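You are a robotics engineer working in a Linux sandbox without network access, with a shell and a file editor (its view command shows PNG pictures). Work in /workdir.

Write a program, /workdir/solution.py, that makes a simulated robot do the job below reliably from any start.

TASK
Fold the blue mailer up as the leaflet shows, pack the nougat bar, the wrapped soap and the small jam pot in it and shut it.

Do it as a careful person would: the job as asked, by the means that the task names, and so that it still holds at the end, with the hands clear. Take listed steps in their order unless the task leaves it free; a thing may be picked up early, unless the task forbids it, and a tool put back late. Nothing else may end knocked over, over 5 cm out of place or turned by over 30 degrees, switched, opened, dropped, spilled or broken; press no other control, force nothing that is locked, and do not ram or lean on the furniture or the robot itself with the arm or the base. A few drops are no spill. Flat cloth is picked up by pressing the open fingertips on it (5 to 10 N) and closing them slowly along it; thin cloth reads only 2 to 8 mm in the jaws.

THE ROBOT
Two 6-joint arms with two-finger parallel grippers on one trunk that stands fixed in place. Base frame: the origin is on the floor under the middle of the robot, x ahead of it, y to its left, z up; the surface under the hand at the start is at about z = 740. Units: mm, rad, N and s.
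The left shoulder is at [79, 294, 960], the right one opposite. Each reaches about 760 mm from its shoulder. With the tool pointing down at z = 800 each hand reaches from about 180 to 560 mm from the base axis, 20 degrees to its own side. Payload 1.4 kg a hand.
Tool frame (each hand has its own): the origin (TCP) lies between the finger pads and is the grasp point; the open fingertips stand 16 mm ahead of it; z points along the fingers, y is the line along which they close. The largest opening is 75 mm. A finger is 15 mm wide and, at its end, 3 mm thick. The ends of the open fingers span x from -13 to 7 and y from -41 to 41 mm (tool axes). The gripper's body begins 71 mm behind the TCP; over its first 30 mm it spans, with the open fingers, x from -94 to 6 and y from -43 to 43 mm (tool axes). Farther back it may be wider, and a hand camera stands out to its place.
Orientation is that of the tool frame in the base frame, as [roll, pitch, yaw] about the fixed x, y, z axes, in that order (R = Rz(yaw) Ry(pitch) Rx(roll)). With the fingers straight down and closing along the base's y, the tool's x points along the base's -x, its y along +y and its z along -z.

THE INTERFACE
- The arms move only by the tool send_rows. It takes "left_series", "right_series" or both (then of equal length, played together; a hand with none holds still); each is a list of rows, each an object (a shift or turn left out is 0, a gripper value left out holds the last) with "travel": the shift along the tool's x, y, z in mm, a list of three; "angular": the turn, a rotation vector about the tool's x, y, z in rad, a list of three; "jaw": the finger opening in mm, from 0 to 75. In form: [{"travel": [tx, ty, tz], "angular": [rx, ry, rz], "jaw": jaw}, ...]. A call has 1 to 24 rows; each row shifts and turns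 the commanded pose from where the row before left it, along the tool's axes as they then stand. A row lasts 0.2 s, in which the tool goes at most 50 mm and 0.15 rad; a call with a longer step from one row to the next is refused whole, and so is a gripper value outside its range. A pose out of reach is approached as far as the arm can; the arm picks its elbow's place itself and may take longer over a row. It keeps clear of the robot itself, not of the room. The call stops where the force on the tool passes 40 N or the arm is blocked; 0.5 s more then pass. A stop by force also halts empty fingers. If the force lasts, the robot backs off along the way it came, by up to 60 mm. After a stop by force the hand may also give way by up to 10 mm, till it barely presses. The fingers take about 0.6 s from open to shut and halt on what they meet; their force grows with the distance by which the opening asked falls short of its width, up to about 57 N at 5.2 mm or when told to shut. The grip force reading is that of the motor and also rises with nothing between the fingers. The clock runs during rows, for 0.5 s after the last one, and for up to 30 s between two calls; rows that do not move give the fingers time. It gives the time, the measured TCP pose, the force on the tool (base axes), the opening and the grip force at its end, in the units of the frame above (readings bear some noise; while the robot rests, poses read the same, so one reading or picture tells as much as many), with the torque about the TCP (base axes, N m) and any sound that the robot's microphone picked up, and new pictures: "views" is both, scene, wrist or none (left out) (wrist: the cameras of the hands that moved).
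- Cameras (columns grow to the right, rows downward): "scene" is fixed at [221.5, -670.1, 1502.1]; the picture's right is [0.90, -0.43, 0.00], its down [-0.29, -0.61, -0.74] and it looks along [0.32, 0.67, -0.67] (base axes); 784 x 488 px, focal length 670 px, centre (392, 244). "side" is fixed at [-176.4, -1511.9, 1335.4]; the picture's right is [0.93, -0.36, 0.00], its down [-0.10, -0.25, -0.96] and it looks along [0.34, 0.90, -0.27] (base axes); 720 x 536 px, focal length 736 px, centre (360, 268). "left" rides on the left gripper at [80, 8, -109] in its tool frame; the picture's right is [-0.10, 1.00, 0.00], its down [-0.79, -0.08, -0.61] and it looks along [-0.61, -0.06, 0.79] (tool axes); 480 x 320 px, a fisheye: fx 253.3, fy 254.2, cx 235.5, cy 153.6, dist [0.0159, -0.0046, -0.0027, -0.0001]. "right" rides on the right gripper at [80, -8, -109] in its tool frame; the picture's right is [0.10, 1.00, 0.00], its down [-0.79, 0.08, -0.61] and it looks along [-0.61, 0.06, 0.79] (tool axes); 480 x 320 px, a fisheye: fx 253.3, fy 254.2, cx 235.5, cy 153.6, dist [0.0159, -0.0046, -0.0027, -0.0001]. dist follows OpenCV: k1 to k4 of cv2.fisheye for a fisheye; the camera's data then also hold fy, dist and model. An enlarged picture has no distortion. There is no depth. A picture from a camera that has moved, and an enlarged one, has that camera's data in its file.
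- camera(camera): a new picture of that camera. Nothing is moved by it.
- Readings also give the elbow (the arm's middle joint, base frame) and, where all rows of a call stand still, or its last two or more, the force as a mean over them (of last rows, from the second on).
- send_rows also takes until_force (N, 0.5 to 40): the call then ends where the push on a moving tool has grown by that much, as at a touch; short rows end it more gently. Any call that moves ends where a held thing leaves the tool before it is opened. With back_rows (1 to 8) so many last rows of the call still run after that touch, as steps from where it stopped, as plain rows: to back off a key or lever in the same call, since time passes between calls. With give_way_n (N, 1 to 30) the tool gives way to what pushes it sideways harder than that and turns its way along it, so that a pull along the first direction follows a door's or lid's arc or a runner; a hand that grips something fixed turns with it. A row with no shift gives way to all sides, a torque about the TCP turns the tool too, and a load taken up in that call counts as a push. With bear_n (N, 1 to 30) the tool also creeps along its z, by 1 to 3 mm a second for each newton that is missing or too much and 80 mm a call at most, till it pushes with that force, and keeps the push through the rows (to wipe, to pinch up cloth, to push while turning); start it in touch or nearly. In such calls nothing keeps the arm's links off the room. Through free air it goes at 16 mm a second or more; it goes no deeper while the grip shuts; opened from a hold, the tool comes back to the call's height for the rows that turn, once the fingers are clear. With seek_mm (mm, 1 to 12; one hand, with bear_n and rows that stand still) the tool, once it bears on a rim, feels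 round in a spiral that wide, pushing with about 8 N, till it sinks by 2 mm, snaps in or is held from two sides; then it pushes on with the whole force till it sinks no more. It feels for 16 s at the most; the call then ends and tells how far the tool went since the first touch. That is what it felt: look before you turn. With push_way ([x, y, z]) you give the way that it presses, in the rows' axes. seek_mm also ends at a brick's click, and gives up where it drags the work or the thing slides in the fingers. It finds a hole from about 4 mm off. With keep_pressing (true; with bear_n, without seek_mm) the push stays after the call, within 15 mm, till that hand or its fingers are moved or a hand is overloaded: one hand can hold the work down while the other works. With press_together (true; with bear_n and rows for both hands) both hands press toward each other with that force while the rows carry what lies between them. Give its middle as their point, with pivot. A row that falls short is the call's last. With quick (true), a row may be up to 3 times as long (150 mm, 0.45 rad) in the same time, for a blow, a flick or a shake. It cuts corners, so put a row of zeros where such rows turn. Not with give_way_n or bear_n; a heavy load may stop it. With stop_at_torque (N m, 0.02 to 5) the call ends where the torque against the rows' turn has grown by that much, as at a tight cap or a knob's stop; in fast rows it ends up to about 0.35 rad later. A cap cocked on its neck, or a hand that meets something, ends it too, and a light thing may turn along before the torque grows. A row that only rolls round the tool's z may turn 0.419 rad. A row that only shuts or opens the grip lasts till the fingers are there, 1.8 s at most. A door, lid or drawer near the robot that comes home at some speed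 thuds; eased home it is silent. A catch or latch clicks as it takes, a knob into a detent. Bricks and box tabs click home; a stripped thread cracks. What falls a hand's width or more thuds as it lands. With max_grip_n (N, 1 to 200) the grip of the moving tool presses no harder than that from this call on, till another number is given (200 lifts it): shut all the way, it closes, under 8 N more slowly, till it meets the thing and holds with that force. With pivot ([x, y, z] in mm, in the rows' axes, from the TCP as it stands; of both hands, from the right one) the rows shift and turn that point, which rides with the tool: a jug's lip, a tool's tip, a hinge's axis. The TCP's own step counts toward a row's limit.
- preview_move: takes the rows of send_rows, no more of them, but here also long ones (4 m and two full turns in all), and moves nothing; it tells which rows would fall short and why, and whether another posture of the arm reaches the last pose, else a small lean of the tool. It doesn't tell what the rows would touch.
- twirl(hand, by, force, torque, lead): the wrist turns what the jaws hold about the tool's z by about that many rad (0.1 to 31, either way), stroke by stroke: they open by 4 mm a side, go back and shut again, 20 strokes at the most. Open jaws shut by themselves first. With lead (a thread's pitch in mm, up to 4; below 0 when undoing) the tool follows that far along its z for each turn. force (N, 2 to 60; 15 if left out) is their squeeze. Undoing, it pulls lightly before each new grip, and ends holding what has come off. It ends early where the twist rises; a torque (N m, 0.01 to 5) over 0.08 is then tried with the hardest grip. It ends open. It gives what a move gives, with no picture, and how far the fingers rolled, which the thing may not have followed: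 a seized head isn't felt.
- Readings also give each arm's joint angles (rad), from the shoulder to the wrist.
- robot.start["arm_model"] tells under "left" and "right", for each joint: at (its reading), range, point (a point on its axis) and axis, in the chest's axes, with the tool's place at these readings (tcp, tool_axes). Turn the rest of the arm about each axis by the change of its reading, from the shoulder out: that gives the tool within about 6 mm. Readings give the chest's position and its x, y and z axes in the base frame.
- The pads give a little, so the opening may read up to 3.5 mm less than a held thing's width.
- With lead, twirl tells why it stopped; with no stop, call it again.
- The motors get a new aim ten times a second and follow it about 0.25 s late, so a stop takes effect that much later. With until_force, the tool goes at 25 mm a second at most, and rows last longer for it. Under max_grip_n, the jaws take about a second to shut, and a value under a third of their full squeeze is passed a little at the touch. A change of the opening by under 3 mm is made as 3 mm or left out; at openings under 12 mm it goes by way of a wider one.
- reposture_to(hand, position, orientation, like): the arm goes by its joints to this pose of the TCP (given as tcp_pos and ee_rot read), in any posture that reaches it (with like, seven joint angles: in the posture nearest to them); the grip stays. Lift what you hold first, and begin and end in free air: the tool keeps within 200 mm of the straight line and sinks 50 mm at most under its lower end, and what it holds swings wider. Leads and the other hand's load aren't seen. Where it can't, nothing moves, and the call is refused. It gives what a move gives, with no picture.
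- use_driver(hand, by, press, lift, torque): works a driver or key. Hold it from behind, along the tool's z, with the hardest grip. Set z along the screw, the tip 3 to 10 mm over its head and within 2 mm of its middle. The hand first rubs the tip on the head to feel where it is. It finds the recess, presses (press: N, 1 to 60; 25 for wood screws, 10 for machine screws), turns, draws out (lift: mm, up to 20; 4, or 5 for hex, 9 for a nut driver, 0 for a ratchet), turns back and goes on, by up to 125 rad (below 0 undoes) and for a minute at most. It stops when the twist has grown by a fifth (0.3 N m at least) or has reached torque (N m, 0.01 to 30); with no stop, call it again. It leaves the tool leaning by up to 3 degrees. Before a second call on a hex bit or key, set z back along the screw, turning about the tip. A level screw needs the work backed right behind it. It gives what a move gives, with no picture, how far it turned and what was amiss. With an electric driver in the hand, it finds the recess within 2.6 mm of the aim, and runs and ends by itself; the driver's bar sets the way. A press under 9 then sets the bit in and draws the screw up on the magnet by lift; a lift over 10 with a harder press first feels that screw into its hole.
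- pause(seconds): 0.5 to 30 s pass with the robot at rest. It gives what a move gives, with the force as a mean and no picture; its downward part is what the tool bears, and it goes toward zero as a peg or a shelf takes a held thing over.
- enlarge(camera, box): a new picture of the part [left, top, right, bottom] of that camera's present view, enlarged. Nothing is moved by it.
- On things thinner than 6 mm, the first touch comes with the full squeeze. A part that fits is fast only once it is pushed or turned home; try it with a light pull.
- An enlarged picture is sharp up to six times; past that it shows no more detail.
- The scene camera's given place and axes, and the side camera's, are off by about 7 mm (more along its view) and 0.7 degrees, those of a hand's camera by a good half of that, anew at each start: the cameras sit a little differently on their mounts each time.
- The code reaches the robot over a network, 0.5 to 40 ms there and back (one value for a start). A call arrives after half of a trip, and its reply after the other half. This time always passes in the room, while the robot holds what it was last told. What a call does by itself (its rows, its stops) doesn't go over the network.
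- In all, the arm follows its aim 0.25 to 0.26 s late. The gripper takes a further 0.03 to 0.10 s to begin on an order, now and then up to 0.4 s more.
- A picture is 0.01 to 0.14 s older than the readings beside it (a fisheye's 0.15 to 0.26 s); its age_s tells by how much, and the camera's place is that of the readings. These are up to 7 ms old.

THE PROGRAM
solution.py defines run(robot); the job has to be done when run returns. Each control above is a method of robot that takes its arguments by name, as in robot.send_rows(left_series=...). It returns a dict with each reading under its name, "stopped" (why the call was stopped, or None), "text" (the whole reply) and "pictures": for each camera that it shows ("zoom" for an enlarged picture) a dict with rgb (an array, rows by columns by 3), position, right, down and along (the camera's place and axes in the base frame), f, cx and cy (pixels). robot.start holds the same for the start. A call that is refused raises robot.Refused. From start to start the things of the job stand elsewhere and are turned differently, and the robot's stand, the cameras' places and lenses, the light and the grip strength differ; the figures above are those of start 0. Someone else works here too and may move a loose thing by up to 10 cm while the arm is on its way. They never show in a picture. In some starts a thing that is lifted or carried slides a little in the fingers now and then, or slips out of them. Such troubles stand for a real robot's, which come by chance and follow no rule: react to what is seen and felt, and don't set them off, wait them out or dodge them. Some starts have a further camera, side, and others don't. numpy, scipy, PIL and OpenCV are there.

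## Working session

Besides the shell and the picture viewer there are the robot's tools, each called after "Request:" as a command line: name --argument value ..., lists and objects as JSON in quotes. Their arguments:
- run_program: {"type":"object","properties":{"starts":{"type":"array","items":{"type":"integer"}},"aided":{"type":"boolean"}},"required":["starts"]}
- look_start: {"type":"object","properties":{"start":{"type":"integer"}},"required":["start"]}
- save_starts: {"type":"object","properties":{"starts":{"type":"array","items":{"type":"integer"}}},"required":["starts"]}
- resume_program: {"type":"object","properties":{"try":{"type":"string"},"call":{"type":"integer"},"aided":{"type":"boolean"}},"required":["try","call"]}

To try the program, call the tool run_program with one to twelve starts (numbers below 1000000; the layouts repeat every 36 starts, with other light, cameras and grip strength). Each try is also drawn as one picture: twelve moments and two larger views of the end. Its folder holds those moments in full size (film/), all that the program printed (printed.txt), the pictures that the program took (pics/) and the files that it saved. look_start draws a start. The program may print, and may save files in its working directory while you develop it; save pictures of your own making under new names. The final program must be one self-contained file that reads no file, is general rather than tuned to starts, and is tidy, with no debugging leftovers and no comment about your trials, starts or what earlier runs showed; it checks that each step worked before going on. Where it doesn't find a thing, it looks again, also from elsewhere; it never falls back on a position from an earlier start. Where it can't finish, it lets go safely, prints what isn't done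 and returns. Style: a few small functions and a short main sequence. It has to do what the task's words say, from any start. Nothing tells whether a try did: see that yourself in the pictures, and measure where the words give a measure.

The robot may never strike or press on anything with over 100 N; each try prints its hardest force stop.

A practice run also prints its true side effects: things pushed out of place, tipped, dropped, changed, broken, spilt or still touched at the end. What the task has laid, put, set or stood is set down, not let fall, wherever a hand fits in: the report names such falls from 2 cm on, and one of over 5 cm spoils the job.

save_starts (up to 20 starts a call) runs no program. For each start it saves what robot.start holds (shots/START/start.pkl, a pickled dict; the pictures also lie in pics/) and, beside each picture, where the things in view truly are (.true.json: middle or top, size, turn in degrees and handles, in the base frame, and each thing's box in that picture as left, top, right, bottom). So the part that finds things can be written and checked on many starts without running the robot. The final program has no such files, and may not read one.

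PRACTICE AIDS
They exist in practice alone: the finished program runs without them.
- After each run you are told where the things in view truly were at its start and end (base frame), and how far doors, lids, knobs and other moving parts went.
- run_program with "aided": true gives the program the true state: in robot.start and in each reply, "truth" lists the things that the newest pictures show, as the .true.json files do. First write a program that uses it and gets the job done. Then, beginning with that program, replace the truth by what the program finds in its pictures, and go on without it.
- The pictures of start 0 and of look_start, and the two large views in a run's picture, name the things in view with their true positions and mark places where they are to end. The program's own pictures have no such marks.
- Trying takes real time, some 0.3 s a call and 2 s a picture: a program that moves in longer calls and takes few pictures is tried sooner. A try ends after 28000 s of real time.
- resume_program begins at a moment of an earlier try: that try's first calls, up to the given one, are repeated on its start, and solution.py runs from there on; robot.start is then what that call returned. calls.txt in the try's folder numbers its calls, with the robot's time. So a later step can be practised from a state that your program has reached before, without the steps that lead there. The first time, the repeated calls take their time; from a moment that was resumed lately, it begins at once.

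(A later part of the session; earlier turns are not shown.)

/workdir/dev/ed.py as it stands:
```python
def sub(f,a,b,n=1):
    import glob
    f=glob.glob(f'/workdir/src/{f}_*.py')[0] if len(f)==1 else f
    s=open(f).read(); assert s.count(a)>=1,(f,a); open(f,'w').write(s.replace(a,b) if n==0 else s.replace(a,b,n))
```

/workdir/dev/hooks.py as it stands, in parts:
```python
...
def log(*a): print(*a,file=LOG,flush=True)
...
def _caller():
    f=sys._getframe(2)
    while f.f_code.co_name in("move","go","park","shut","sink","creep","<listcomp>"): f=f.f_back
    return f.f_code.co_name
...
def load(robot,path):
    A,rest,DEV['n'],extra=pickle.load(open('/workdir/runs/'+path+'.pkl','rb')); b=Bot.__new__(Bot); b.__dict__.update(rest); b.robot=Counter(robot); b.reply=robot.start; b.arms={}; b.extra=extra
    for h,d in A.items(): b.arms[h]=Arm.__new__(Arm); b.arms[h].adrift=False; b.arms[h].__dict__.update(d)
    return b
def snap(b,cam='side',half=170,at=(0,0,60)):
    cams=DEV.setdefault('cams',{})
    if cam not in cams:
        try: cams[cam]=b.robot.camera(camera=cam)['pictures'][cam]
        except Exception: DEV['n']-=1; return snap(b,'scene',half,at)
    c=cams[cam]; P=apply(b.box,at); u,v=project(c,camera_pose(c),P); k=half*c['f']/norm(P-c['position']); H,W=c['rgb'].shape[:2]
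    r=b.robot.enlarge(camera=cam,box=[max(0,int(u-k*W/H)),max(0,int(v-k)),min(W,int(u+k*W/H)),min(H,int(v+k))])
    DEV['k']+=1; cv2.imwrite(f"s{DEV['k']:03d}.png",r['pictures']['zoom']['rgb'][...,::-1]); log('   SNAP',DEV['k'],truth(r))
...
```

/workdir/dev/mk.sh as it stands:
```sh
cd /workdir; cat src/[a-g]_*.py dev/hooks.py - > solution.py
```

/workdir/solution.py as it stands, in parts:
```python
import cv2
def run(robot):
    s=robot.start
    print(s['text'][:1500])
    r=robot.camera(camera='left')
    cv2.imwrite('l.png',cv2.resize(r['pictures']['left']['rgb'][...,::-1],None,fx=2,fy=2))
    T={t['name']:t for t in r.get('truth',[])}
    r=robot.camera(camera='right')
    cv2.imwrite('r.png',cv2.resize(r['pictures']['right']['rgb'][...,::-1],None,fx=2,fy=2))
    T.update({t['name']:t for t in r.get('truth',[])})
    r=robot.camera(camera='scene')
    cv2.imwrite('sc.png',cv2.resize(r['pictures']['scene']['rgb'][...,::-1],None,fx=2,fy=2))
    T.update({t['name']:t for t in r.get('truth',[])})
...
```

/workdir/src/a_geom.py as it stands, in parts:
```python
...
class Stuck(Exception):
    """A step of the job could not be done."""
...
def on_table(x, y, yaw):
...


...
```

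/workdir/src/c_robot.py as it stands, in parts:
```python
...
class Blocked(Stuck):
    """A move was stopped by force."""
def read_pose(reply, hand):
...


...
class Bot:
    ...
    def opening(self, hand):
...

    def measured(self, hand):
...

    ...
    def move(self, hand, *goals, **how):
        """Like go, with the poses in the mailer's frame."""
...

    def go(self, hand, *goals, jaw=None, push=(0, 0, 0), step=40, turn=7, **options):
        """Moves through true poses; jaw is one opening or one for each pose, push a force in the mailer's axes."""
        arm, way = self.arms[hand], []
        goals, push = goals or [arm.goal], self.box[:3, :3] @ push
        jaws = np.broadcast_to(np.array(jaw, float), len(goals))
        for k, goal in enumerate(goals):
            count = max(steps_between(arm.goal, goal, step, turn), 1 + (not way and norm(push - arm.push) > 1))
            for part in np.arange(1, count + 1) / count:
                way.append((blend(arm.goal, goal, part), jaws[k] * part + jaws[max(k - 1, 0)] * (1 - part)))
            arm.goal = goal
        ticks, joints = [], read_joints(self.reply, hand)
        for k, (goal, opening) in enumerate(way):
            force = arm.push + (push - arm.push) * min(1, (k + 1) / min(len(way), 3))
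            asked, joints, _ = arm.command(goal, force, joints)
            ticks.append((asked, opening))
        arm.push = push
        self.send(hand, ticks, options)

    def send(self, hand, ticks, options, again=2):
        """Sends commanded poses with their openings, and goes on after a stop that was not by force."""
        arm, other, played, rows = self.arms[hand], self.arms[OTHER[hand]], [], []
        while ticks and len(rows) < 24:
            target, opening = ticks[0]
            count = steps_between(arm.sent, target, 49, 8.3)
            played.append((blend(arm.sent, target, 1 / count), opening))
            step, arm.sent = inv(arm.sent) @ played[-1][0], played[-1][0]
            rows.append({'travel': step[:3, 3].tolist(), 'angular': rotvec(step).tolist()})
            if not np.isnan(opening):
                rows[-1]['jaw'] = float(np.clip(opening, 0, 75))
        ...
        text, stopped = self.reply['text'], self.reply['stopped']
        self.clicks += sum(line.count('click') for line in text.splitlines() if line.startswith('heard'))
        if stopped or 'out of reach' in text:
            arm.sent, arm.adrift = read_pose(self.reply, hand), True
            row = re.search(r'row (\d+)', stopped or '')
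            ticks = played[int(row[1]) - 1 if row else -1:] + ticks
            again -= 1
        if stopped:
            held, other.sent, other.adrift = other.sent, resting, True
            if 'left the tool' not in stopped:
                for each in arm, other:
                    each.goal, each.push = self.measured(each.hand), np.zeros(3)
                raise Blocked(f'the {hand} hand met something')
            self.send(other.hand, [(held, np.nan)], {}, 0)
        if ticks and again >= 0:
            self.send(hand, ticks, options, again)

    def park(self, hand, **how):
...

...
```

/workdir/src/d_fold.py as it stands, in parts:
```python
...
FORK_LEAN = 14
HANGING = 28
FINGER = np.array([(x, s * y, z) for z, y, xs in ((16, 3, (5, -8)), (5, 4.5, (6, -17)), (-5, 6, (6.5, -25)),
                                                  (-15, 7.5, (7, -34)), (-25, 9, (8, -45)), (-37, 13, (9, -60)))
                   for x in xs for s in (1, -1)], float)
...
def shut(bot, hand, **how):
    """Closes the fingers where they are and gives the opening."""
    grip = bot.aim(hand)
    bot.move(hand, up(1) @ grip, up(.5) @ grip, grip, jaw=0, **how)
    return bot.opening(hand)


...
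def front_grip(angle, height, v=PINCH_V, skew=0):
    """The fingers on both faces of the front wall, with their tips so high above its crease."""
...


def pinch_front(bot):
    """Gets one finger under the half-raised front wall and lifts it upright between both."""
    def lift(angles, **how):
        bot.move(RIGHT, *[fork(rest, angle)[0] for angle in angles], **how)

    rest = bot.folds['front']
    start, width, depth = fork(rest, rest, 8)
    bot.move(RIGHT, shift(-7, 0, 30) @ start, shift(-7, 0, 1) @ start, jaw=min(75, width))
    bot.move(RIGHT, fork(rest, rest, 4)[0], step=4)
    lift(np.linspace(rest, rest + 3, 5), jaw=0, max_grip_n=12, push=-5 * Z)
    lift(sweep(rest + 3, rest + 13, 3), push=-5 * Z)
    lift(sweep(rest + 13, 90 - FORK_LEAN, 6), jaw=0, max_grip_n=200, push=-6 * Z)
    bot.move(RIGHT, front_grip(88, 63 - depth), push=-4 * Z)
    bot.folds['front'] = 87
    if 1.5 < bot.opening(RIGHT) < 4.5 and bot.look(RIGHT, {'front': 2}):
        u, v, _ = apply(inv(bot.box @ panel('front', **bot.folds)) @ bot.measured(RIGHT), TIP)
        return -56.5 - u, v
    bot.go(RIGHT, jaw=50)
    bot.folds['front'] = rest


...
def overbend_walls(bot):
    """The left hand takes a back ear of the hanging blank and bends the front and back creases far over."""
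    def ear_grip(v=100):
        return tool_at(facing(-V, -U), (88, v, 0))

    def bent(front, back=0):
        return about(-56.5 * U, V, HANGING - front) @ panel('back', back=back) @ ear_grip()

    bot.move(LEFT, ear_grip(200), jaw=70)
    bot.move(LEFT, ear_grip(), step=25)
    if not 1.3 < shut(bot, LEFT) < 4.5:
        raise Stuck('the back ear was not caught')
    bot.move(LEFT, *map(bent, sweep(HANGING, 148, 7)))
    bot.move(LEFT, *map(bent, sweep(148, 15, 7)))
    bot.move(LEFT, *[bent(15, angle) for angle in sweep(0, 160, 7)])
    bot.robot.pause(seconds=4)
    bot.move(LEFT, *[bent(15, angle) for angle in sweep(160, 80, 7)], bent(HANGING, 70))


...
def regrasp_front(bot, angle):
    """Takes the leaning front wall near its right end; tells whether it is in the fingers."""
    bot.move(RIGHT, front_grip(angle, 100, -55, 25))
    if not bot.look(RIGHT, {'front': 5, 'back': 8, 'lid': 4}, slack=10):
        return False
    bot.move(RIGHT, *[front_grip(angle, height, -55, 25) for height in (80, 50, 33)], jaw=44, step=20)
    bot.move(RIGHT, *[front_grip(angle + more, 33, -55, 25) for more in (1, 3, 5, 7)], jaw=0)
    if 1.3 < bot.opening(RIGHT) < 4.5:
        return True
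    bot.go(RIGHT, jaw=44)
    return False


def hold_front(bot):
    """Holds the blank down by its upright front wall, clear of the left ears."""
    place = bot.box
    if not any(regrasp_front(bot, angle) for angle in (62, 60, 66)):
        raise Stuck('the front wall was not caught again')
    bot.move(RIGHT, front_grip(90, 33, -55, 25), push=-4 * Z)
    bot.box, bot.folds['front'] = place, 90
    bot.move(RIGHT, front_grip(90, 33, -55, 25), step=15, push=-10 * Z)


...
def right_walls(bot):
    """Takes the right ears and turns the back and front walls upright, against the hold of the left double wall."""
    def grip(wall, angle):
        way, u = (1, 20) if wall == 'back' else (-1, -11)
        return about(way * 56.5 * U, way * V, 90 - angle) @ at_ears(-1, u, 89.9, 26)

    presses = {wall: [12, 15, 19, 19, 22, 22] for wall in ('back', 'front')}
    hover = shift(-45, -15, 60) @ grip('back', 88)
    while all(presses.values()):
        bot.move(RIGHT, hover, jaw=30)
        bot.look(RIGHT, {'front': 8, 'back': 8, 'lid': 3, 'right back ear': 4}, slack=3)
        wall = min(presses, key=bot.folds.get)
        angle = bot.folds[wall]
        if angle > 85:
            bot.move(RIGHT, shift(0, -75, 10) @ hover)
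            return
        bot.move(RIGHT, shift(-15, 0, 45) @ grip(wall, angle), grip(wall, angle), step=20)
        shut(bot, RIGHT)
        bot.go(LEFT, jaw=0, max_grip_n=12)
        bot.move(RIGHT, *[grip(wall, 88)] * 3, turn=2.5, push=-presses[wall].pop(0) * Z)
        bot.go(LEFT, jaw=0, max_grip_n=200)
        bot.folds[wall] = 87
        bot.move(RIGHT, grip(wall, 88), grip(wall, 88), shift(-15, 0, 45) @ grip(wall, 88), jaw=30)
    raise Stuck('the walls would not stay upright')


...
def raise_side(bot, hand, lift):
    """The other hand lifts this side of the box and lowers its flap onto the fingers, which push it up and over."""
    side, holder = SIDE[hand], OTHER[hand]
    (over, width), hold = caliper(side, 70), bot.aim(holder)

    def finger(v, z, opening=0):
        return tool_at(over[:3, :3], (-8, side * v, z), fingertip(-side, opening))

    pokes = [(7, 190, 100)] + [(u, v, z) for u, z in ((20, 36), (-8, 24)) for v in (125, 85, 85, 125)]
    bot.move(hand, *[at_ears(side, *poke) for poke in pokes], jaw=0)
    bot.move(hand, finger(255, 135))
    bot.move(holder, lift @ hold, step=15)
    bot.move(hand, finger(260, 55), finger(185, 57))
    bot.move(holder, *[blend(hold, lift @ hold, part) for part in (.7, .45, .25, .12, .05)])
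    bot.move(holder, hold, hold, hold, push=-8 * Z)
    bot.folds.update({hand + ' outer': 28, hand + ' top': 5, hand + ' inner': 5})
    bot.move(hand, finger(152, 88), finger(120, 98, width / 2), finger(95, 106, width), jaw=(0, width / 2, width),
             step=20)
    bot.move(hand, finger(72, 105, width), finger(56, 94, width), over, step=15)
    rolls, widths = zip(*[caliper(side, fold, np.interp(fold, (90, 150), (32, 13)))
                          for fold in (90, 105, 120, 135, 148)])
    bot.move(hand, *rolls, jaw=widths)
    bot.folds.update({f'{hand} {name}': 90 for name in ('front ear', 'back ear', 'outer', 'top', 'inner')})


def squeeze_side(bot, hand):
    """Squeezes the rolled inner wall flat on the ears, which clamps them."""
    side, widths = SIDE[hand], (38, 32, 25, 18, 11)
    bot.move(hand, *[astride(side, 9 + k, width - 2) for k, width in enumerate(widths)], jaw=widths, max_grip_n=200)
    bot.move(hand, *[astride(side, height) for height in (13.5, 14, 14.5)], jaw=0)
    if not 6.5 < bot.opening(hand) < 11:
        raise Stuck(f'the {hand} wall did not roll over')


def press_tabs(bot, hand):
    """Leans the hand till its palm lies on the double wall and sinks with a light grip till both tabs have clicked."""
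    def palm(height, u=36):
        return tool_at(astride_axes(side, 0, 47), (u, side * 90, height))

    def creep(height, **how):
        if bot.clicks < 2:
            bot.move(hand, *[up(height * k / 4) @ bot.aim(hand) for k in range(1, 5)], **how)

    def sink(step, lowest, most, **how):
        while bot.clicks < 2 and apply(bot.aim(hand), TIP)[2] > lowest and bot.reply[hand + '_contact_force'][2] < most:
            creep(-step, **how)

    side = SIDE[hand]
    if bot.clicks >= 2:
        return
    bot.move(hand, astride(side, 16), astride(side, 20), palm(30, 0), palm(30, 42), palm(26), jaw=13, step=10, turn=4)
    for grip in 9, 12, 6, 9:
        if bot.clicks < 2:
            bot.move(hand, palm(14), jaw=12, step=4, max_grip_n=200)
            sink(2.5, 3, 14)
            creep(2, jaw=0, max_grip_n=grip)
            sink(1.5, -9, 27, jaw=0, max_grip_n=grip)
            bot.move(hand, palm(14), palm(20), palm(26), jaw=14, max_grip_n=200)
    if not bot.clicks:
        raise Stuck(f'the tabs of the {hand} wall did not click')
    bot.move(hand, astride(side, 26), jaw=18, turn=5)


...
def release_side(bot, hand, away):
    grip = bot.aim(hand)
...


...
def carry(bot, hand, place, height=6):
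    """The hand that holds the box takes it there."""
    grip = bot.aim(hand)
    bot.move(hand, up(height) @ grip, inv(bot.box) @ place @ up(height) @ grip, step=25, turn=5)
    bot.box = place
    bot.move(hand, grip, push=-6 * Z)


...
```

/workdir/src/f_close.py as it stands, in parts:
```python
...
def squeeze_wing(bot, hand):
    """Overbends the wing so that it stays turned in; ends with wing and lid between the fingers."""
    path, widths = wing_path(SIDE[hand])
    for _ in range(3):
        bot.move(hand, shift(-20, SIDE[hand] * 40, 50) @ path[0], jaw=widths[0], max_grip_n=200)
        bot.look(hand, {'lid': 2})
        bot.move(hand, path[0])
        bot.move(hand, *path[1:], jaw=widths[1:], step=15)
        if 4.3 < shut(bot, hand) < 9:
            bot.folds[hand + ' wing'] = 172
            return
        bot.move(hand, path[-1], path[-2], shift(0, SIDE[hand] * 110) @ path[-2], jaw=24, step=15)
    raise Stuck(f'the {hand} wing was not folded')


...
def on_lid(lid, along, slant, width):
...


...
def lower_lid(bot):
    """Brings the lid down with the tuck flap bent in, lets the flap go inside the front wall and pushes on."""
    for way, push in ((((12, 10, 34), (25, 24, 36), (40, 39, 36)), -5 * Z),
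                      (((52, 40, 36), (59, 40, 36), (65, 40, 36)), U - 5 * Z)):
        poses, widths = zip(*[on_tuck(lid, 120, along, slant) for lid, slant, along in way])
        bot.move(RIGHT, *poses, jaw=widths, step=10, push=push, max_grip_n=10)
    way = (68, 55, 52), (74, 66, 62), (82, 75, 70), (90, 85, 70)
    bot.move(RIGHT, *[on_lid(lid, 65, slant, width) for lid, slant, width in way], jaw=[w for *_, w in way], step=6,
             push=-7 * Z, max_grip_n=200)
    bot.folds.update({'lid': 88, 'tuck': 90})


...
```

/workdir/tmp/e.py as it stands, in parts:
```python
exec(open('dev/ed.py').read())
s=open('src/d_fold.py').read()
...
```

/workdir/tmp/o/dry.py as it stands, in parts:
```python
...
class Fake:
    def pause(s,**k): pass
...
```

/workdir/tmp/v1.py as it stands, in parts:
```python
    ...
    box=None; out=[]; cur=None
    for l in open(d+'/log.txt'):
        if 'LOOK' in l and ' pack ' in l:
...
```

```bash
cd /workdir; for f in runs/0{76,78,80,81,84,86,90,93}_*/log.txt; do grep -A1 "passed its limit" $f | grep -v TEXT | grep -v '^--' | awk -v f=$f '{print f,$2,$4,$5,$6,$9,$10}'; done | sed 's/runs\///; s/\/log.txt//' | head -40
python3 - <<'E'
import re,glob,numpy as np,collections
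rows=[]
for f in sorted(glob.glob('/workdir/runs/0*/log.txt')):
    n=int(f.split('/')[-2][:3])
    if n<76: continue
    t=open(f).read()
    if 'SAVED press_tabs_left' not in t: continue
    t=t.split('SAVED press_tabs_left')[1].split('release_side')[0]
    seq=[];mx=0
    for l in t.split('\n'):
        if 'click' in l: seq.append('CLK'*l.count('click'))
        m=re.match(r'(\d+) l \d+ (\w+) to (\S+) e (\S+) F (\S+) w (\S+) g(\d+).*',l)
        if m:
            to=eval(m[3]);F=np.array(eval(m[5]));top=re.search(r'lwt=(\d+)',l)
            if to[2]<20: seq.append(f"{to[2]}:{F[2]}/{np.linalg.norm(F):.0f}{'g' if int(m[7])>4 else ''}({top[1] if top else ''})")
            else: seq.append('|')
            mx=max(mx,np.linalg.norm(F))
    rows.append((mx,f.split('/')[-2],' '.join(seq)))
print(len(rows), np.round(sorted(r[0] for r in rows)))
for r in sorted(rows)[::-1][:12]: print(round(r[0]),r[1],r[2][:520])
E
```

```text
076_start98 r pry_front to -84,-25,15 F -1,0,3
078_start111 r pry_front to -83,-25,2 F -2,3,20
078_start111 r pry_front to -85,-27,3 F -2,4,20
078_start139 r pry_front to -86,-25,-1 F -1,2,15
080_start143 r pry_front to -84,-28,14 F -2,-1,6
080_start145 r pry_front to -83,-25,21 F -3,-1,2
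080_start145 r pry_front to -83,-26,18 F -1,0,3
080_start147 r pry_front to -88,-28,3 F -0,4,18
080_start147 r pry_front to -84,-24,2 F -1,5,21
080_start147 r pry_front to -86,-25,0 F 2,0,5
081_start153 l drag to -376,197,18 F 1,-0,3
081_start157 r pry_front to -83,-27,9 F -1,0,2
084_start205 r hold_side to -5,-89,33 F -5,-5,14
084_start207 r lift to -78,-31,23 F -6,3,20
084_start211 r pry_front to -86,-26,13 F 2,1,4
084_start214 r pry_front to -84,-25,14 F -1,0,2
084_start214 r pry_front to -82,-22,21 F -1,1,2
086_start220 r pry_front to -83,-27,15 F 1,1,2
086_start221 r pry_front to -84,-25,0 F 1,-0,3
086_start221 r pry_front to -84,-24,0 F 1,0,3
086_start226 r pry_front to -84,-28,10 F -3,-2,2
086_start227 l back_off to 52,375,10 F 10,4,-2
090_start270 r pry_front to -84,-24,15 F -1,1,2
090_start271 r pry_front to -84,-23,-0 F -1,0,3
090_start271 r pry_front to -84,-24,18 F 3,1,1
81 [14. 15. 15. 15. 16. 16. 16. 17. 17. 17. 18. 18. 18. 19. 19. 19. 20. 20.
 20. 20. 20. 20. 20. 21. 21. 21. 21. 21. 22. 22. 22. 22. 22. 22. 23. 23.
 23. 24. 24. 24. 24. 24. 24. 24. 24. 25. 25. 25. 25. 25. 25. 26. 27. 27.
 27. 27. 28. 28. 28. 30. 30. 30. 30. 30. 30. 31. 31. 31. 31. 31. 31. 31.
 31. 32. 32. 32. 33. 33. 33. 34. 34.]
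34 086_start222 | 14:5/6(56) 12:8/9(62) 9:9/9(67) 7:15/17(69) 9:11/15g(73) 7:12/16g(73) 6:13/14g(73) 4:17/20g(73) 3:21/25g(73) 1:22/24g(74) 0:26/29g(74) -2:27/31g(75) -3:30/34g(76) CLKCLK | |
34 084_start183 | 14:4/5(55) 11:5/9(56) 9:8/10(60) 6:10/11(64) 4:13/14(69) 1:16/17(69) 3:16/18g(69) 2:17/18g(69) 0:20/22g(69) -1:23/26g(69) -3:25/28g(69) -4:30/34g(69) | 14:3/5(62) 11:4/6(63) 9:10/10(69) 6:14/17(69) 4:16/19(69) 6:14/15g(69) 4:18/22g(69) 3:19/20g(76) CLKCLK 1:18/19g(80) | |
33 081_start151 | 14:2/3(55) 12:3/6(55) 9:8/10(58) 7:11/13(63) 4:12/15(70) 2:16/19g(69) 4:13/18g(69) 2:17/18g(69) 1:19/22g(69) -1:21/24g(69) -2:21/23g(69) -4:23/26g(69) -5:26/30g(69) -7:30/33g(69) | 14:2/5(62) 12:4/6(62) 9:6/10(66) 7:11/11(69) 4:12/15(69) 2:17/19(69) 4:11/12g(74) 2:15/17g(74) 1:18/19g(74) -1:18/19g(74) -2:22/23g(78) CLKCLK -4:25/28g(80) | |
33 076_start96 | 14:4/6(56) 12:7/9(57) 9:10/13(58) 7:12/15(60) 4:16/19(63) 6:12/14g(66) 5:16/20g(66) 3:17/20g(66) 2:16/17g(66) 0:19/22g(67) -1:21/24g(68) -3:23/25g(70) -4:25/27g(71) -6:26/30g(72) -7:27/30g(74) -9:30/33g(75) | 14:1/4(72) 12:1/1(71) 9:6/6(72) 7:9/11(73) 4:12/16(76) 2:16/20(77) 4:12/13g(77) 2:13/13g(77) 1:17/21g(76) -1:19/20g(76) -2:20/22g(76) -4:23/25g(75) -5:23/25g(75) -7:25/27g(74) -8:29/33g(74) | 14:1/4(73) 12:1/3(73) 9:4/9(72) 7:7/7(72) 4:10/11(72) 2:15/18(72) 4:12/12g(72) 2:13/17g(72) 1:17/18g(72) -1:18/19g(72
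33 081_start156 | 14:4/4(57) 12:7/8(57) 9:10/11(60) 7:12/14(66) 4:16/19(69) 6:14/15g(69) 5:14/15g(69) 3:19/22g(69) 2:19/22g(69) 0:20/21g(69) -1:24/26g(69) -3:25/27g(69) -4:27/30g(69) -6:30/33g(69) | 14:5/6(62) 12:5/5(63) 9:9/12(67) 7:10/11(69) 4:14/16(69) 2:18/22(69) 4:18/22g(69) 2:17/18g(72) 1:20/21g(72) -1:23/25g(74) -2:22/24g(75) -4:24/27g(79) CLKCLK -5:26/29g(81) | |
32 076_start101 | 14:6/10(57) 11:5/6(58) 9:8/11(59) 6:9/9(60) 4:12/16(61) 1:16/19(62) 3:11/12g(65) 2:13/14g(65) 0:18/22g(65) -1:19/23g(66) -3:19/20g(66) -4:22/23g(67) -6:23/26g(67) -7:27/32g(68) -9:27/30g(68) | 14:3/5(61) 11:4/4(61) 9:8/9(66) 6:10/11(69) 4:14/15(69) 1:18/20(69) 3:15/17g(69) 2:14/18g(73) 0:18/21g(73) -1:19/21g(75) -3:21/22g(77) -4:23/25g(78) CLKCLK -6:28/31g(80) | |
32 086_start223 | 14:4/5(56) 12:6/8(56) 9:8/11(59) 7:11/11(64) 4:12/15(69) 2:16/17(70) 4:16/18g(69) 2:16/17g(69) 1:18/19g(69) -1:21/23g(69) -2:24/26g(69) -4:25/29g(69) -5:28/32g(69) | 14:2/3(62) 12:4/4(63) 9:7/9(65) 7:10/12(68) 4:12/14(70) 2:16/18(69) 4:15/16g(74) 2:15/16g(74) 1:17/17g(74) -1:19/22g(75) -2:23/24g(78) CLKCLK -4:24/25g(80) | |
32 086_start251 | 14:3/4(56) 11:4/5(57) 9:6/8(59) 6:9/11(64) 4:13/15(69) 1:18/20(69) 3:15/16g(73) 2:16/18g(73) 0:18/20g(73) -1:22/24g(73) -3:24/27g(74) -4:26/28g(78) CLKCLK -6:28/32g(80) | |
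31 081_start148 | 14:4/7(56) 12:6/6(61) 9:9/9(66) 7:10/11(70) 4:14/15(70) 2:18/21(69) 4:16/16g(69) 2:17/18g(69) 1:18/19g(69) -1:23/27g(69) -2:22/24g(69) -4:28/31g(69) | 14:2/4(61) 12:6/8(64) 9:9/9(69) 7:12/12(69) 4:15/16(69) 6:14/14g(69) 5:14/15g(74) 3:17/18g(75) CLKCLK 2:16/17g(81) | |
31 090_start271 | 14:3/4(55) 12:6/9(56) 9:8/11(61) 7:11/14(67) 4:15/18(70) 6:12/14g(69) 5:14/18g(69) 3:17/17g(70) 2:19/20g(70) 0:21/22g(70) -1:23/26g(70) -3:25/27g(70) -4:30/31g(71) | 14:2/2(64) 12:6/7(65) 9:10/12(69) 7:14/17(69) 4:17/19(69) 6:13/14g(69) 5:16/17g(69) 3:19/21g(69) 2:21/24g(69) CLKCLK 0:21/22g(80) | |
31 076_start98 | 14:4/6(56) 12:4/6(57) 9:7/8(58) 7:9/10(58) 4:11/13(61) 2:16/18(64) 4:12/12g(66) 2:14/15g(66) 1:16/18g(66) -1:20/22g(66) -2:23/25g(66) -4:24/27g(67) -5:26/29g(68) -7:28/31g(69) | 14:4/5(61) 12:7/7(64) 9:9/10(67) 7:13/16(69) 4:17/18(69) 6:14/17g(72) 5:15/18g(73) 3:17/20g(73) 2:20/21g(73) CLKCLK 0:23/26g(80) | |
31 076_start82 | 14:2/5(55) 11:4/5(56) 9:3/5(56) 6:6/6(58) 4:10/10(63) 1:13/14(69) 3:10/11g(76) 2:12/12g(76) 0:15/15g(76) -1:17/17g(76) -3:19/19g(76) -4:21/21g(76) -6:23/24g(76) -7:25/26g(76) -9:29/31g(77) CLKCLK | |
```

```bash
cd /workdir; python3 - <<'E'
import re,glob,numpy as np,collections
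for f in sorted(glob.glob('/workdir/runs/0*/log.txt')):
    n=int(f.split('/')[-2][:3])
    if n<84: continue
    L=open(f).read().split('\n')
    for i,l in enumerate(L):
        m=re.match(r'(\d+) ([lr]) \d+ (\w+) to (\S+) e (\S+) F (\S+) w (\S+) g(\d+)',l)
        if not m or m[3] in('pry_front','press_tabs','take_front_wall'): continue
        F=np.linalg.norm(eval(m[6]))
        if F>22 and not(m[3]=='right_walls' and F<25): print(f.split('/')[-2][:12],round(F),l[:150])
E
```

```text
084_start182 26 309 r 469 carry to -8,-90,24 e -4,-2,1 F -5,-2,25 w 8.6 g53 | riw=99 rwt=82 fw=89 bw=89 liw=100 [378,-81,0] y-1 t0
084_start183 26 315 r 482 carry to -8,-90,24 e -3,-1,1 F -4,-2,26 w 8.7 g51 | riw=100 rwt=81 fw=89 bw=89 liw=99 [386,-84,0] y0 t0
084_start189 25 316 r 485 carry to -8,-90,24 e -3,-4,0 F -6,-1,24 w 8.8 g60 | riw=98 rwt=82 fw=89 bw=89 liw=98 [392,-81,0] y-1 t0
084_start200 23 228 r 340 carry to -8,-90,26 e -3,-2,3 F -3,-2,23 w 8.9 g51 | riw=100 rwt=81 fw=89 bw=89 liw=99 [397,-184,0] y-40 t0
084_start201 27 291 r 447 carry to -8,-90,24 e -5,-3,1 F -11,-3,25 w 8.7 g51 | riw=100 rwt=81 fw=89 bw=89 liw=100 [404,-84,0] y-1 t0
084_start203 26 307 r 484 carry to -8,-90,24 e -3,-3,1 F -9,-3,24 w 8.7 g59 | riw=98 rwt=82 fw=89 bw=89 liw=96 [410,-83,0] y-1 t0
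084_start204 26 292 l 457 take_hold to 96,351,5 e 6,3,23 F -12,5,22 w 74.8 g0 | bar[713,8,8]y112t0 soap[437,-155,13]y140t0 pot[377,-216,18]y99t0
084_start204 22 322 l 504 take_hold to 95,354,5 e 9,5,25 F -9,3,20 w 74.8 g0 | bar[713,8,8]y112t0 soap[437,-155,13]y140t0 pot[377,-216,18]y99t0
084_start204 34 337 l 527 take_hold to 96,353,5 e 14,7,41 F -11,9,31 w 74.8 g0 | bar[713,8,8]y112t0 soap[437,-155,13]y140t0 pot[377,-216,18]y99t0
084_start204 26 338 l 528 back_off to 96,353,5 e 15,6,37 F -10,7,23 w 74.8 g0 | bar[713,8,8]y112t0 soap[437,-155,13]y140t0 pot[377,-216,18]y99t0
084_start204 28 355 l 554 take_hold to 96,351,5 e 16,5,37 F -7,9,26 w 74.8 g0 | bar[713,8,8]y112t0 soap[437,-155,13]y140t0 pot[377,-216,18]y99t0
084_start204 22 400 l 624 take_hold to 97,350,5 e 11,5,31 F -8,5,20 w 74.8 g0 | bar[713,8,8]y112t0 soap[437,-155,13]y140t0 pot[377,-216,18]y99t0
084_start204 22 480 l 753 pack to -0,0,9 e 10,-4,19 F -7,3,21 w 29.4 g6 | bar[416,-200,38]y141t2 soap[438,-156,13]y140t0 pot[383,-225,18]y99t1
084_start207 26 315 r 478 carry to -8,-90,24 e -3,-2,1 F -9,-3,24 w 8.5 g59 | riw=99 rwt=82 fw=89 bw=89 liw=99 [384,-82,0] y-1 t0
084_start208 22 304 r 474 carry to -8,-90,24 e -4,-3,2 F -4,-1,22 w 8.7 g54 | riw=99 rwt=82 fw=89 bw=89 liw=99 [392,-88,0] y-1 t0
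084_start214 27 334 r 519 carry to -8,-90,24 e -0,-3,2 F -9,-3,25 w 8.6 g52 | riw=99 rwt=82 fw=89 bw=89 liw=98 [385,-80,0] y0 t0
085_start204 28 471 l 721 run to 26,-36,-28 e 14,-4,36 F -4,11,25 w 74.8 g0 | rwt=81 riw=98 [409,-186,0] y-39 t0
086_start217 24 271 r 419 carry to -8,-90,37 e -4,-3,2 F -4,-0,24 w 8.7 g55 | rwt=82 riw=99 fw=89 bw=89 liw=100 lwt=80 [386,-85,0] y-1 t0
086_start220 30 193 r 283 right_walls to 21,-90,27 e -7,-0,-6 F -6,-1,29 w 2.2 g51 | liw=120 lwt=59 fw=89 [407,-181,0] y-10 t0
086_start220 25 202 r 292 right_walls to 21,-90,27 e -5,0,-7 F -2,-1,25 w 2.0 g51 | liw=120 lwt=60 fw=89 [407,-181,0] y-10 t0
086_start220 23 237 r 347 carry to -8,-90,26 e -1,-4,0 F -3,-2,23 w 8.7 g51 | riw=99 rwt=82 fw=89 bw=89 liw=100 [394,-188,0] y-40 t0
086_start220 29 304 r 457 carry to -8,-90,37 e -5,-2,0 F -6,-2,28 w 8.7 g51 | rwt=82 riw=98 fw=89 bw=89 liw=100 lwt=80 [384,-85,0] y0 t0
086_start222 28 309 r 478 carry to -8,-90,37 e -5,-4,0 F -11,-4,25 w 8.8 g51 | rwt=81 riw=99 fw=89 bw=89 liw=96 lwt=83 [382,-84,0] y-1 t0
086_start223 24 321 r 488 carry to -8,-90,37 e -3,-2,1 F -5,-1,23 w 8.6 g50 | rwt=81 riw=100 fw=89 bw=89 liw=99 lwt=80 [395,-71,0] y0 t0
086_start224 24 305 r 476 carry to -8,-90,37 e -4,-3,0 F -3,-0,24 w 8.8 g60 | rwt=81 riw=99 fw=89 bw=89 liw=100 lwt=79 [398,-81,0] y-1 t0
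086_start226 24 244 r 363 carry to -8,-90,26 e -1,-3,2 F -5,-3,23 w 8.8 g53 | riw=100 rwt=81 fw=89 bw=89 liw=96 [393,-185,1] y-40 t0
086_start226 24 368 r 576 carry to -8,-90,37 e -1,-2,2 F -5,-2,23 w 8.8 g53 | rwt=81 riw=100 fw=89 bw=89 liw=96 lwt=83 [392,-82,0] y-1 t0
086_start227 31 277 l 426 take_hold to 47,373,7 e 18,5,35 F -6,-3,30 w 74.2 g0 | bar[405,-186,11]y140t0 soap[675,66,10]y96t0 pot[372,-218,18]y173t0
086_start228 27 322 r 494 carry to -8,-90,37 e -3,-3,1 F -11,-4,24 w 8.6 g52 | rwt=82 riw=99 fw=89 bw=89 liw=99 lwt=80 [390,-82,0] y-1 t0
086_start229 25 229 r 348 carry to -8,-90,14 e -2,-3,-1 F -7,-3,24 w 8.5 g57 | riw=100 rwt=80 fw=89 bw=89 liw=99 [392,-184,1] y-40 t0
086_start229 28 292 r 452 carry to -8,-90,37 e -3,-4,1 F -7,-3,27 w 8.7 g57 | rwt=81 riw=100 fw=89 bw=89 liw=99 lwt=80 [385,-84,0] y-1 t0
086_start251 24 304 r 485 carry to -8,-90,37 e -5,-2,1 F -6,-2,23 w 8.8 g57 | rwt=81 riw=100 fw=89 bw=89 liw=98 lwt=81 [394,-83,0] y0 t0
088_start227 30 277 l 426 run to 47,373,7 e 16,4,33 F -8,-2,29 w 74.1 g0 | rwt=81 riw=98 lwt=82 liw=97 [399,-185,0] y-40 t0
090_start266 27 324 r 496 carry to -8,-90,37 e -3,-2,2 F -6,-1,26 w 9.0 g52 | rwt=82 riw=99 fw=89 bw=89 liw=98 lwt=81 [392,-80,0] y-1 t0
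090_start266 26 348 r 540 lower_lid to -43,-20,59 e 5,-1,7 F -5,1,25 w 69.4 g0 | tf=99 l=78 fw=89 rwt=82 riw=98 llw=104 bw=91 [395,-86,0] y0 t0
090_start267 26 293 r 462 carry to -8,-90,37 e -3,-2,2 F -7,-1,25 w 8.7 g58 | rwt=81 riw=100 fw=89 bw=89 liw=99 lwt=80 [379,-92,0] y-1 t0
090_start268 25 175 r 266 right_walls to 21,-90,27 e -1,0,-1 F -7,-2,24 w 2.1 g50 | liw=119 lwt=60 fw=88 [406,-185,0] y-10 t0
090_start268 27 282 r 435 carry to -8,-90,37 e -3,-1,1 F -8,-4,25 w 8.8 g50 | rwt=81 riw=99 fw=89 bw=89 liw=99 lwt=80 [392,-85,0] y-1 t0
090_start269 25 297 r 466 carry to -8,-90,37 e -3,-2,0 F -8,-3,24 w 8.6 g59 | rwt=82 riw=99 fw=89 bw=89 liw=99 lwt=80 [391,-85,0] y-1 t0
090_start270 27 289 r 450 carry to -8,-90,37 e -4,-3,1 F -6,-2,26 w 8.7 g50 | rwt=81 riw=99 fw=89 bw=89 liw=99 lwt=80 [387,-85,0] y-1 t0
090_start271 25 328 r 502 carry to -8,-90,37 e -3,-2,2 F -4,-1,25 w 8.7 g52 | rwt=81 riw=99 fw=89 bw=89 liw=98 lwt=81 [390,-83,0] y0 t0
090_start278 26 326 r 509 carry to -8,-90,37 e -3,-4,1 F -9,-2,24 w 8.7 g56 | rwt=82 riw=99 fw=89 bw=89 liw=98 lwt=81 [382,-81,0] y0 t0
090_start281 27 331 r 520 carry to -8,-90,37 e -5,-2,1 F -7,-1,26 w 8.6 g50 | rwt=81 riw=100 fw=89 bw=89 liw=99 lwt=80 [399,-83,0] y0 t0
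090_start282 24 291 r 449 carry to -8,-90,37 e -4,-2,1 F -4,-1,24 w 8.6 g56 | rwt=81 riw=99 fw=89 bw=89 liw=100 lwt=79 [381,-83,0] y-1 t0
090_start284 24 294 r 462 carry to -8,-90,37 e -6,-3,-0 F -10,-4,21 w 8.7 g57 | rwt=81 riw=99 fw=89 bw=89 liw=98 lwt=81 [396,-83,0] y-1 t0
090_start285 24 301 r 470 carry to -8,-90,37 e -3,-1,1 F -6,-3,23 w 8.8 g50 | rwt=82 riw=98 fw=89 bw=89 liw=98 lwt=81 [381,-86,0] y-1 t0
093_start317 24 332 r 530 carry to -8,-90,37 e -4,-2,1 F -4,-2,24 w 8.6 g50 | rwt=81 riw=100 fw=89 bw=89 liw=100 lwt=80 [399,-84,0] y0 t0
093_start321 26 327 r 501 carry to -8,-90,37 e -2,-4,1 F -10,-3,24 w 8.6 g50 | rwt=81 riw=99 fw=89 bw=89 liw=99 lwt=80 [384,-86,0] y-1 t0
```

Request:
resume_program --try "092_start317" --call 223 --aided true

```text
start 317: the program ran to its end; ended at 346 s after 3 calls; force stops 0; side effects: gift mailer right side is still touched; gift mailer right inner is still touched; gift mailer left side is still touched; gift mailer left inner is still touched; gift mailer left roll is still touched; picture: runs/097_start317/film.png
truly, at the start (base frame, mm): blue mailer middle [480.0, -230.0, 741.0], turned -83.0 degrees; nougat bar middle [700.0, 3.0, 748.0], turned -179.0 degrees; blue mailer inside top [484.0, -230.0, 743.0], turned -83.0 degrees; wrapped soap middle [390.0, 33.0, 750.0], turned -30.0 degrees; small jam pot middle [517.0, 113.0, 755.0], turned 152.0 degrees; blue mailer front wall middle [394.0, -241.0, 741.0], turned to 0.0 degrees (shut 90.0, open 0.0); blue mailer left front ear middle [381.0, -127.0, 741.0], turned to -0.0 degrees (shut 90.0, open 0.0); blue mailer right front ear middle [409.0, -355.0, 741.0], turned to -0.0 degrees (shut 90.0, open 0.0); blue mailer left outer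 wall middle [465.0, -107.0, 741.0], turned to -0.0 degrees (shut 90.0, open 0.0); blue mailer right outer wall middle [495.0, -353.0, 741.0], turned to -0.0 degrees (shut 90.0, open 0.0); blue mailer left wall top middle [460.0, -73.0, 741.0], turned to 0.0 degrees (shut 90.0, open 0.0); blue mailer left inner wall middle [456.0, -40.0, 741.0], turned to 0.0 degrees (shut 90.0, open 0.0); blue mailer back wall middle [566.0, -220.0, 741.0], turned to -0.0 degrees (shut 90.0, open 0.0); blue mailer right wall top middle [499.0, -387.0, 741.0], turned to 0.0 degrees (shut 90.0, open 0.0); blue mailer left back ear middle [551.0, -106.0, 741.0], turned to 0.0 degrees (shut 90.0, open 0.0); blue mailer right inner wall middle [503.0, -420.0, 741.0], turned to 0.0 degrees (shut 90.0, open 0.0)
truly, at the end (base frame, mm): blue mailer middle [410.0, -180.0, 741.0], turned -103.0 degrees; nougat bar middle [700.0, 3.0, 748.0], turned -179.0 degrees; blue mailer inside top [414.0, -181.0, 743.0], turned -103.0 degrees; wrapped soap middle [390.0, 33.0, 750.0], turned -30.0 degrees; small jam pot middle [517.0, 113.0, 755.0], turned 152.0 degrees; blue mailer left outer wall middle [431.0, -89.0, 772.0], turned to 90.2 degrees (shut 90.0, open 0.0); blue mailer left back ear middle [462.0, -99.0, 772.0], turned to 89.8 degrees (shut 90.0, open 0.0); blue mailer left inner wall middle [429.0, -97.0, 775.0], turned to 108.6 degrees (shut 90.0, open 0.0); blue mailer right front ear middle [359.0, -261.0, 771.0], turned to 89.7 degrees (shut 90.0, open 0.0); blue mailer right inner wall middle [391.0, -265.0, 774.0], turned to 99.8 degrees (shut 90.0, open 0.0); blue mailer right outer wall middle [390.0, -271.0, 772.0], turned to 90.2 degrees (shut 90.0, open 0.0); blue mailer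 right wall top middle [391.0, -268.0, 803.0], turned to 80.6 degrees (shut 90.0, open 0.0); blue mailer left wall top middle [430.0, -93.0, 804.0], turned to 69.1 degrees (shut 90.0, open 0.0); blue mailer left front ear middle [398.0, -85.0, 771.0], turned to 89.8 degrees (shut 90.0, open 0.0); blue mailer right back ear middle [422.0, -275.0, 772.0], turned to 89.7 degrees (shut 90.0, open 0.0); blue mailer back wall middle [467.0, -193.0, 772.0], turned to 87.9 degrees (shut 90.0, open 0.0)
truly, parts that move: blue mailer front wall turns from 90 (shut) to 0 (open) degrees: 0 at the start, 0 to 138.3 on the way, 88.1 at the end; blue mailer left front ear turns from 90 (shut) to 0 (open) degrees: -0 at the start, -2.8 to 166.8 on the way, 89.8 at the end; blue mailer right front ear turns from 90 (shut) to 0 (open) degrees: -0 at the start, -2.8 to 172 on the way, 89.7 at the end; blue mailer left outer wall turns from 90 (shut) to 0 (open) degrees: -0 at the start, -4.3 to 90.5 on the way, 90.2 at the end; blue mailer right outer wall turns from 90 (shut) to 0 (open) degrees: -0 at the start, -1.3 to 90.4 on the way, 90.2 at the end; blue mailer left wall top turns from 90 (shut) to 0 (open) degrees: 0 at the start, -0.8 to 69.1 on the way, 69.1 at the end; blue mailer left inner wall turns from 90 (shut) to 0 (open) degrees: 0 at the start, -0.4 to 124.7 on the way, 108.6 at the end; blue mailer back wall turns from 90 (shut) to 0 (open) degrees: -0 at the start, -1.9 to 92.4 on the way, 87.9 at the end
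clock: 346.0
left_tcp_pos: [451.1, -91.7, 760.9]
left_ee_rot: [-3.11, 0.79, 3.025]
left_contact_force: [-9.4, 8.2, 17.6]
left_wrist_torque: [-0.02, 0.61, -0.05]
left_grip_width: 11.3
left_gripper_force: 1.6
left_joint angles: [0.89, 0.946, 0.0, 1.484, 0.065, 2.063, 0.59]
left_elbow: [206.9, 118.1, 1114.0]
right_tcp_pos: [373.4, -263.0, 781.5]
right_ee_rot: [-3.105, 0.518, 2.985]
right_contact_force: [-0.3, 0.6, 9.9]
right_wrist_torque: [0.08, 0.16, -0.33]
right_grip_width: 8.6
right_gripper_force: 49.9
right_joint angles: [0.182, 0.265, 0.0, 2.471, -0.077, 1.772, 0.298]
right_elbow: [147.9, -284.1, 1215.0]
left joints allow a turn about the tool's z of: [2.618, -1.396]
chest position: [-0.2, 0.2, 960.2]
chest axes: [[1.0, 0.0, 0.0005], [0.0, 1.0, -0.0002], [-0.0005, 0.0002, 1.0]]
blue mailer None [410.0, -180.0, 741.0] -103.0 0
nougat bar None [700.0, 3.0, 748.0] -179.0 0
blue mailer inside None None -103.0 None
wrapped soap None [390.0, 33.0, 750.0] -30.0 0
small jam pot None [517.0, 113.0, 755.0] 152.0 0
blue mailer left outer wall 90.2 [431.0, -89.0, 772.0] None None
blue mailer left back ear 89.8 [462.0, -99.0, 772.0] None None
blue mailer left inner wall 108.6 [429.0, -97.0, 775.0] None None
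blue mailer right front ear 89.7 [359.0, -261.0, 771.0] None None
blue mailer right inner wall 99.8 [391.0, -265.0, 774.0] None None
blue mailer right outer wall 90.2 [390.0, -271.0, 772.0] None None
blue mailer right wall top 80.6 [391.0, -268.0, 803.0] None None
blue mailer left wall top 69.1 [430.0, -93.0, 804.0] None None
blue mailer left front ear 89.8 [398.0, -85.0, 771.0] None None
blue mailer right back ear 89.7 [422.0, -275.0, 772.0] None None
blue mailer back wall 87.9 [467.0, -193.0, 772.0] None None
```

```bash
cd /workdir; cp -r src old/src092; cat dev/ed.py; python3 - <<'E'
exec(open('dev/ed.py').read())
sub('c','''    def go(self, hand, *goals, jaw=None''','''    def press(self, hand, *goals, **how):
        """Like move, for a push that a stop by force may end."""
        with suppress(Blocked):
            self.move(hand, *goals, **how)

    def go(self, hand, *goals, jaw=None''')
sub('c','''        """Sends commanded poses with their openings, and goes on after a stop that was not by force."""
''','''        """Sends commanded poses with openings. After a stop the other hand gets its aim back; only force ends a move."""
''')
sub('c','''            held, other.sent, other.adrift = other.sent, resting, True
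            if 'left the tool' not in stopped:
                for each in arm, other:
                    each.goal, each.push = self.measured(each.hand), np.zeros(3)
                raise Blocked(f'the {hand} hand met something')
            self.send(other.hand, [(held, np.nan)], {}, 0)
''','''            held, other.sent, other.adrift = other.sent, resting, True
            if again >= -1:
                self.send(other.hand, [(held, np.nan)], {}, -1)
            if 'left the tool' not in stopped:
                arm.goal, arm.push = self.measured(hand), np.zeros(3)
                raise Blocked(f'the {hand} hand met something')
''')
sub('d','''HANGING = 28
''','''HANGING = 28
ONE_CARD, TWO_CARDS, DOUBLE_WALL = (1.3, 4.5), (4.3, 9), (6.5, 11)
''')
sub('d','''    """Closes the fingers where they are and gives the opening."""
    grip = bot.aim(hand)
    bot.move(hand, up(1) @ grip, up(.5) @ grip, grip, jaw=0, **how)
    return bot.opening(hand)
''','''    """Closes the fingers where they are."""
    grip = bot.aim(hand)
    bot.move(hand, up(1) @ grip, up(.5) @ grip, grip, jaw=0, **how)


def grips(bot, hand, least, most):
    """Whether the shutting fingers end on something that thick; folded card may take some seconds to give way."""
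    for _ in range(5):
        if bot.opening(hand) >= most:
            bot.reply = bot.robot.pause(seconds=.5)
    return least < bot.opening(hand) < most
''')
sub('d','''    if 1.5 < bot.opening(RIGHT) < 4.5 and bot.look''','''    if grips(bot, RIGHT, *ONE_CARD) and bot.look''')
sub('d','''    if not 1.3 < shut(bot, LEFT) < 4.5:
''','''    shut(bot, LEFT)
    if not grips(bot, LEFT, *ONE_CARD):
''')
sub('d','''    if 1.3 < bot.opening(RIGHT) < 4.5:
''','''    if grips(bot, RIGHT, *ONE_CARD):
''')
sub('d','''    bot.move(RIGHT, front_grip(90, 33, -55, 25), step=15, push=-10 * Z)''','''    bot.press(RIGHT, front_grip(90, 33, -55, 25), step=15, push=-10 * Z)''')
sub('d','''        bot.move(RIGHT, *[grip(wall, 88)] * 3,''','''        bot.press(RIGHT, *[grip(wall, 88)] * 3,''')
sub('d','''    bot.move(holder, hold, hold, hold, push=-8 * Z)''','''    bot.press(holder, hold, hold, hold, push=-8 * Z)''')
sub('d','''    if not 6.5 < bot.opening(hand) < 11:
        raise Stuck(f'the {hand} wall did not roll over')''','''    if not grips(bot, hand, *DOUBLE_WALL):
        raise Stuck(f'the {hand} wall did not roll over')''')
sub('d','''    if not 6.5 < bot.opening(hand) < 11:
        raise Stuck(f'the {hand} wall was not caught')''','''    if not grips(bot, hand, *DOUBLE_WALL):
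        raise Stuck(f'the {hand} wall was not caught')''')
sub('d','''    for grip in 9, 12, 6, 9:
        if bot.clicks < 2:
            bot.move(hand, palm(14), jaw=12, step=4, max_grip_n=200)
            sink(2.5, 3, 14)
            creep(2, jaw=0, max_grip_n=grip)
            sink(1.5, -9, 27, jaw=0, max_grip_n=grip)
            bot.move''','''    for grip in 9, 12, 6, 9, 12:
        if bot.clicks < 2:
            with suppress(Blocked):
                bot.move(hand, palm(14), jaw=12, step=4, max_grip_n=200)
                sink(2.5, 3, 14)
                creep(2, jaw=0, max_grip_n=grip)
                sink(1.5, -9, 27, jaw=0, max_grip_n=grip)
            bot.move''')
sub('d','''    bot.move(hand, grip, push=-6 * Z)''','''    bot.press(hand, grip, push=-6 * Z)''')
sub('f','''        if 4.3 < shut(bot, hand) < 9:
''','''        shut(bot, hand)
        if grips(bot, hand, *TWO_CARDS):
''')
sub('f','''    bot.move(RIGHT, *[on_lid(lid, 65, slant, width) for lid, slant, width in way], jaw=[w for *_, w in way], step=6,
             push=-7 * Z, max_grip_n=200)''','''    bot.press(RIGHT, *[on_lid(lid, 65, slant, width) for lid, slant, width in way], jaw=[w for *_, w in way], step=6,
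              push=-7 * Z, max_grip_n=200)''')
E
sed -i 's/in("move","go",/in("move","press","go",/' dev/hooks.py; grep -n "shut(bot" src/*.py; awk 'length>120' src/*.py; ls runs/093_start317/*.pkl | grep -v look | tr '\n' ' '
```

```text
def sub(f,a,b,n=1):
    import glob
    f=glob.glob(f'/workdir/src/{f}_*.py')[0] if len(f)==1 else f
    s=open(f).read(); assert s.count(a)>=1,(f,a); open(f,'w').write(s.replace(a,b) if n==0 else s.replace(a,b,n))
src/d_fold.py:20:def shut(bot, hand, **how):
src/d_fold.py:172:    shut(bot, LEFT)
src/d_fold.py:308:        shut(bot, RIGHT)
src/d_fold.py:445:    shut(bot, RIGHT, push=-8 * Z)
src/f_close.py:28:        shut(bot, hand)
        """Sends commanded poses with openings. After a stop the other hand gets its aim back; only force ends a move."""
runs/093_start317/crease_walls.pkl runs/093_start317/dragnoug.pkl runs/093_start317/fold_ears_left.pkl runs/093_start317/fold_ears_right.pkl runs/093_start317/fold_tuck.pkl runs/093_start317/hold_front.pkl runs/093_start317/lower_lid.pkl runs/093_start317/pack_goods.pkl runs/093_start317/packjam .pkl runs/093_start317/packnoug.pkl runs/093_start317/packsoap.pkl runs/093_start317/press_tabs_left.pkl runs/093_start317/press_tabs_right.pkl runs/093_start317/raise_side_left.pkl runs/093_start317/raise_side_right.pkl runs/093_start317/right_walls.pkl runs/093_start317/shut_mailer.pkl runs/093_start317/stroke_back_wall.pkl runs/093_start317/take_front_wall.pkl 
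```

```bash
cd /workdir; python3 - <<'E'
exec(open('dev/ed.py').read())
sub('c','''"""Sends commanded poses with openings. After a stop the other hand gets its aim back; only force ends a move."""''','''"""Sends commanded poses with openings; a stop that isn't by force is passed. The other hand keeps its aim."""''')
E
awk 'length>120' src/*.py
sh dev/mk.sh <<'E'
def run(robot):
    bot=load(robot,'093_start317/press_tabs_left'); DEV['n']=224
    L,R=bot.arms[LEFT],bot.arms[RIGHT]
    real=bot.move; k=[0]
    def fake(*a,**kw):
        k[0]+=1
        if k[0]==1: return
        if k[0]==2:
            held=R.sent; R.sent=read_pose(robot.start,RIGHT); L.sent=read_pose(robot.start,LEFT); L.adrift=R.adrift=True
            bot.send(RIGHT,[(held,np.nan)],{},-1); L.goal,L.push=bot.measured(LEFT),np.zeros(3)
            raise Blocked('x')
        real(*a,**kw)
    bot.move=fake
    try:
        press_tabs(bot,LEFT)
        release_side(bot, LEFT, (-20, 120, 130))
        carry(bot, RIGHT, on_table(410, -185, -40))
        release_side(bot, RIGHT, (10, -40, 150))
        bot.park(RIGHT)
        snap(bot)
    except Exception: log('CRASH',traceback.format_exc())
E
```

```text
(no output)
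```

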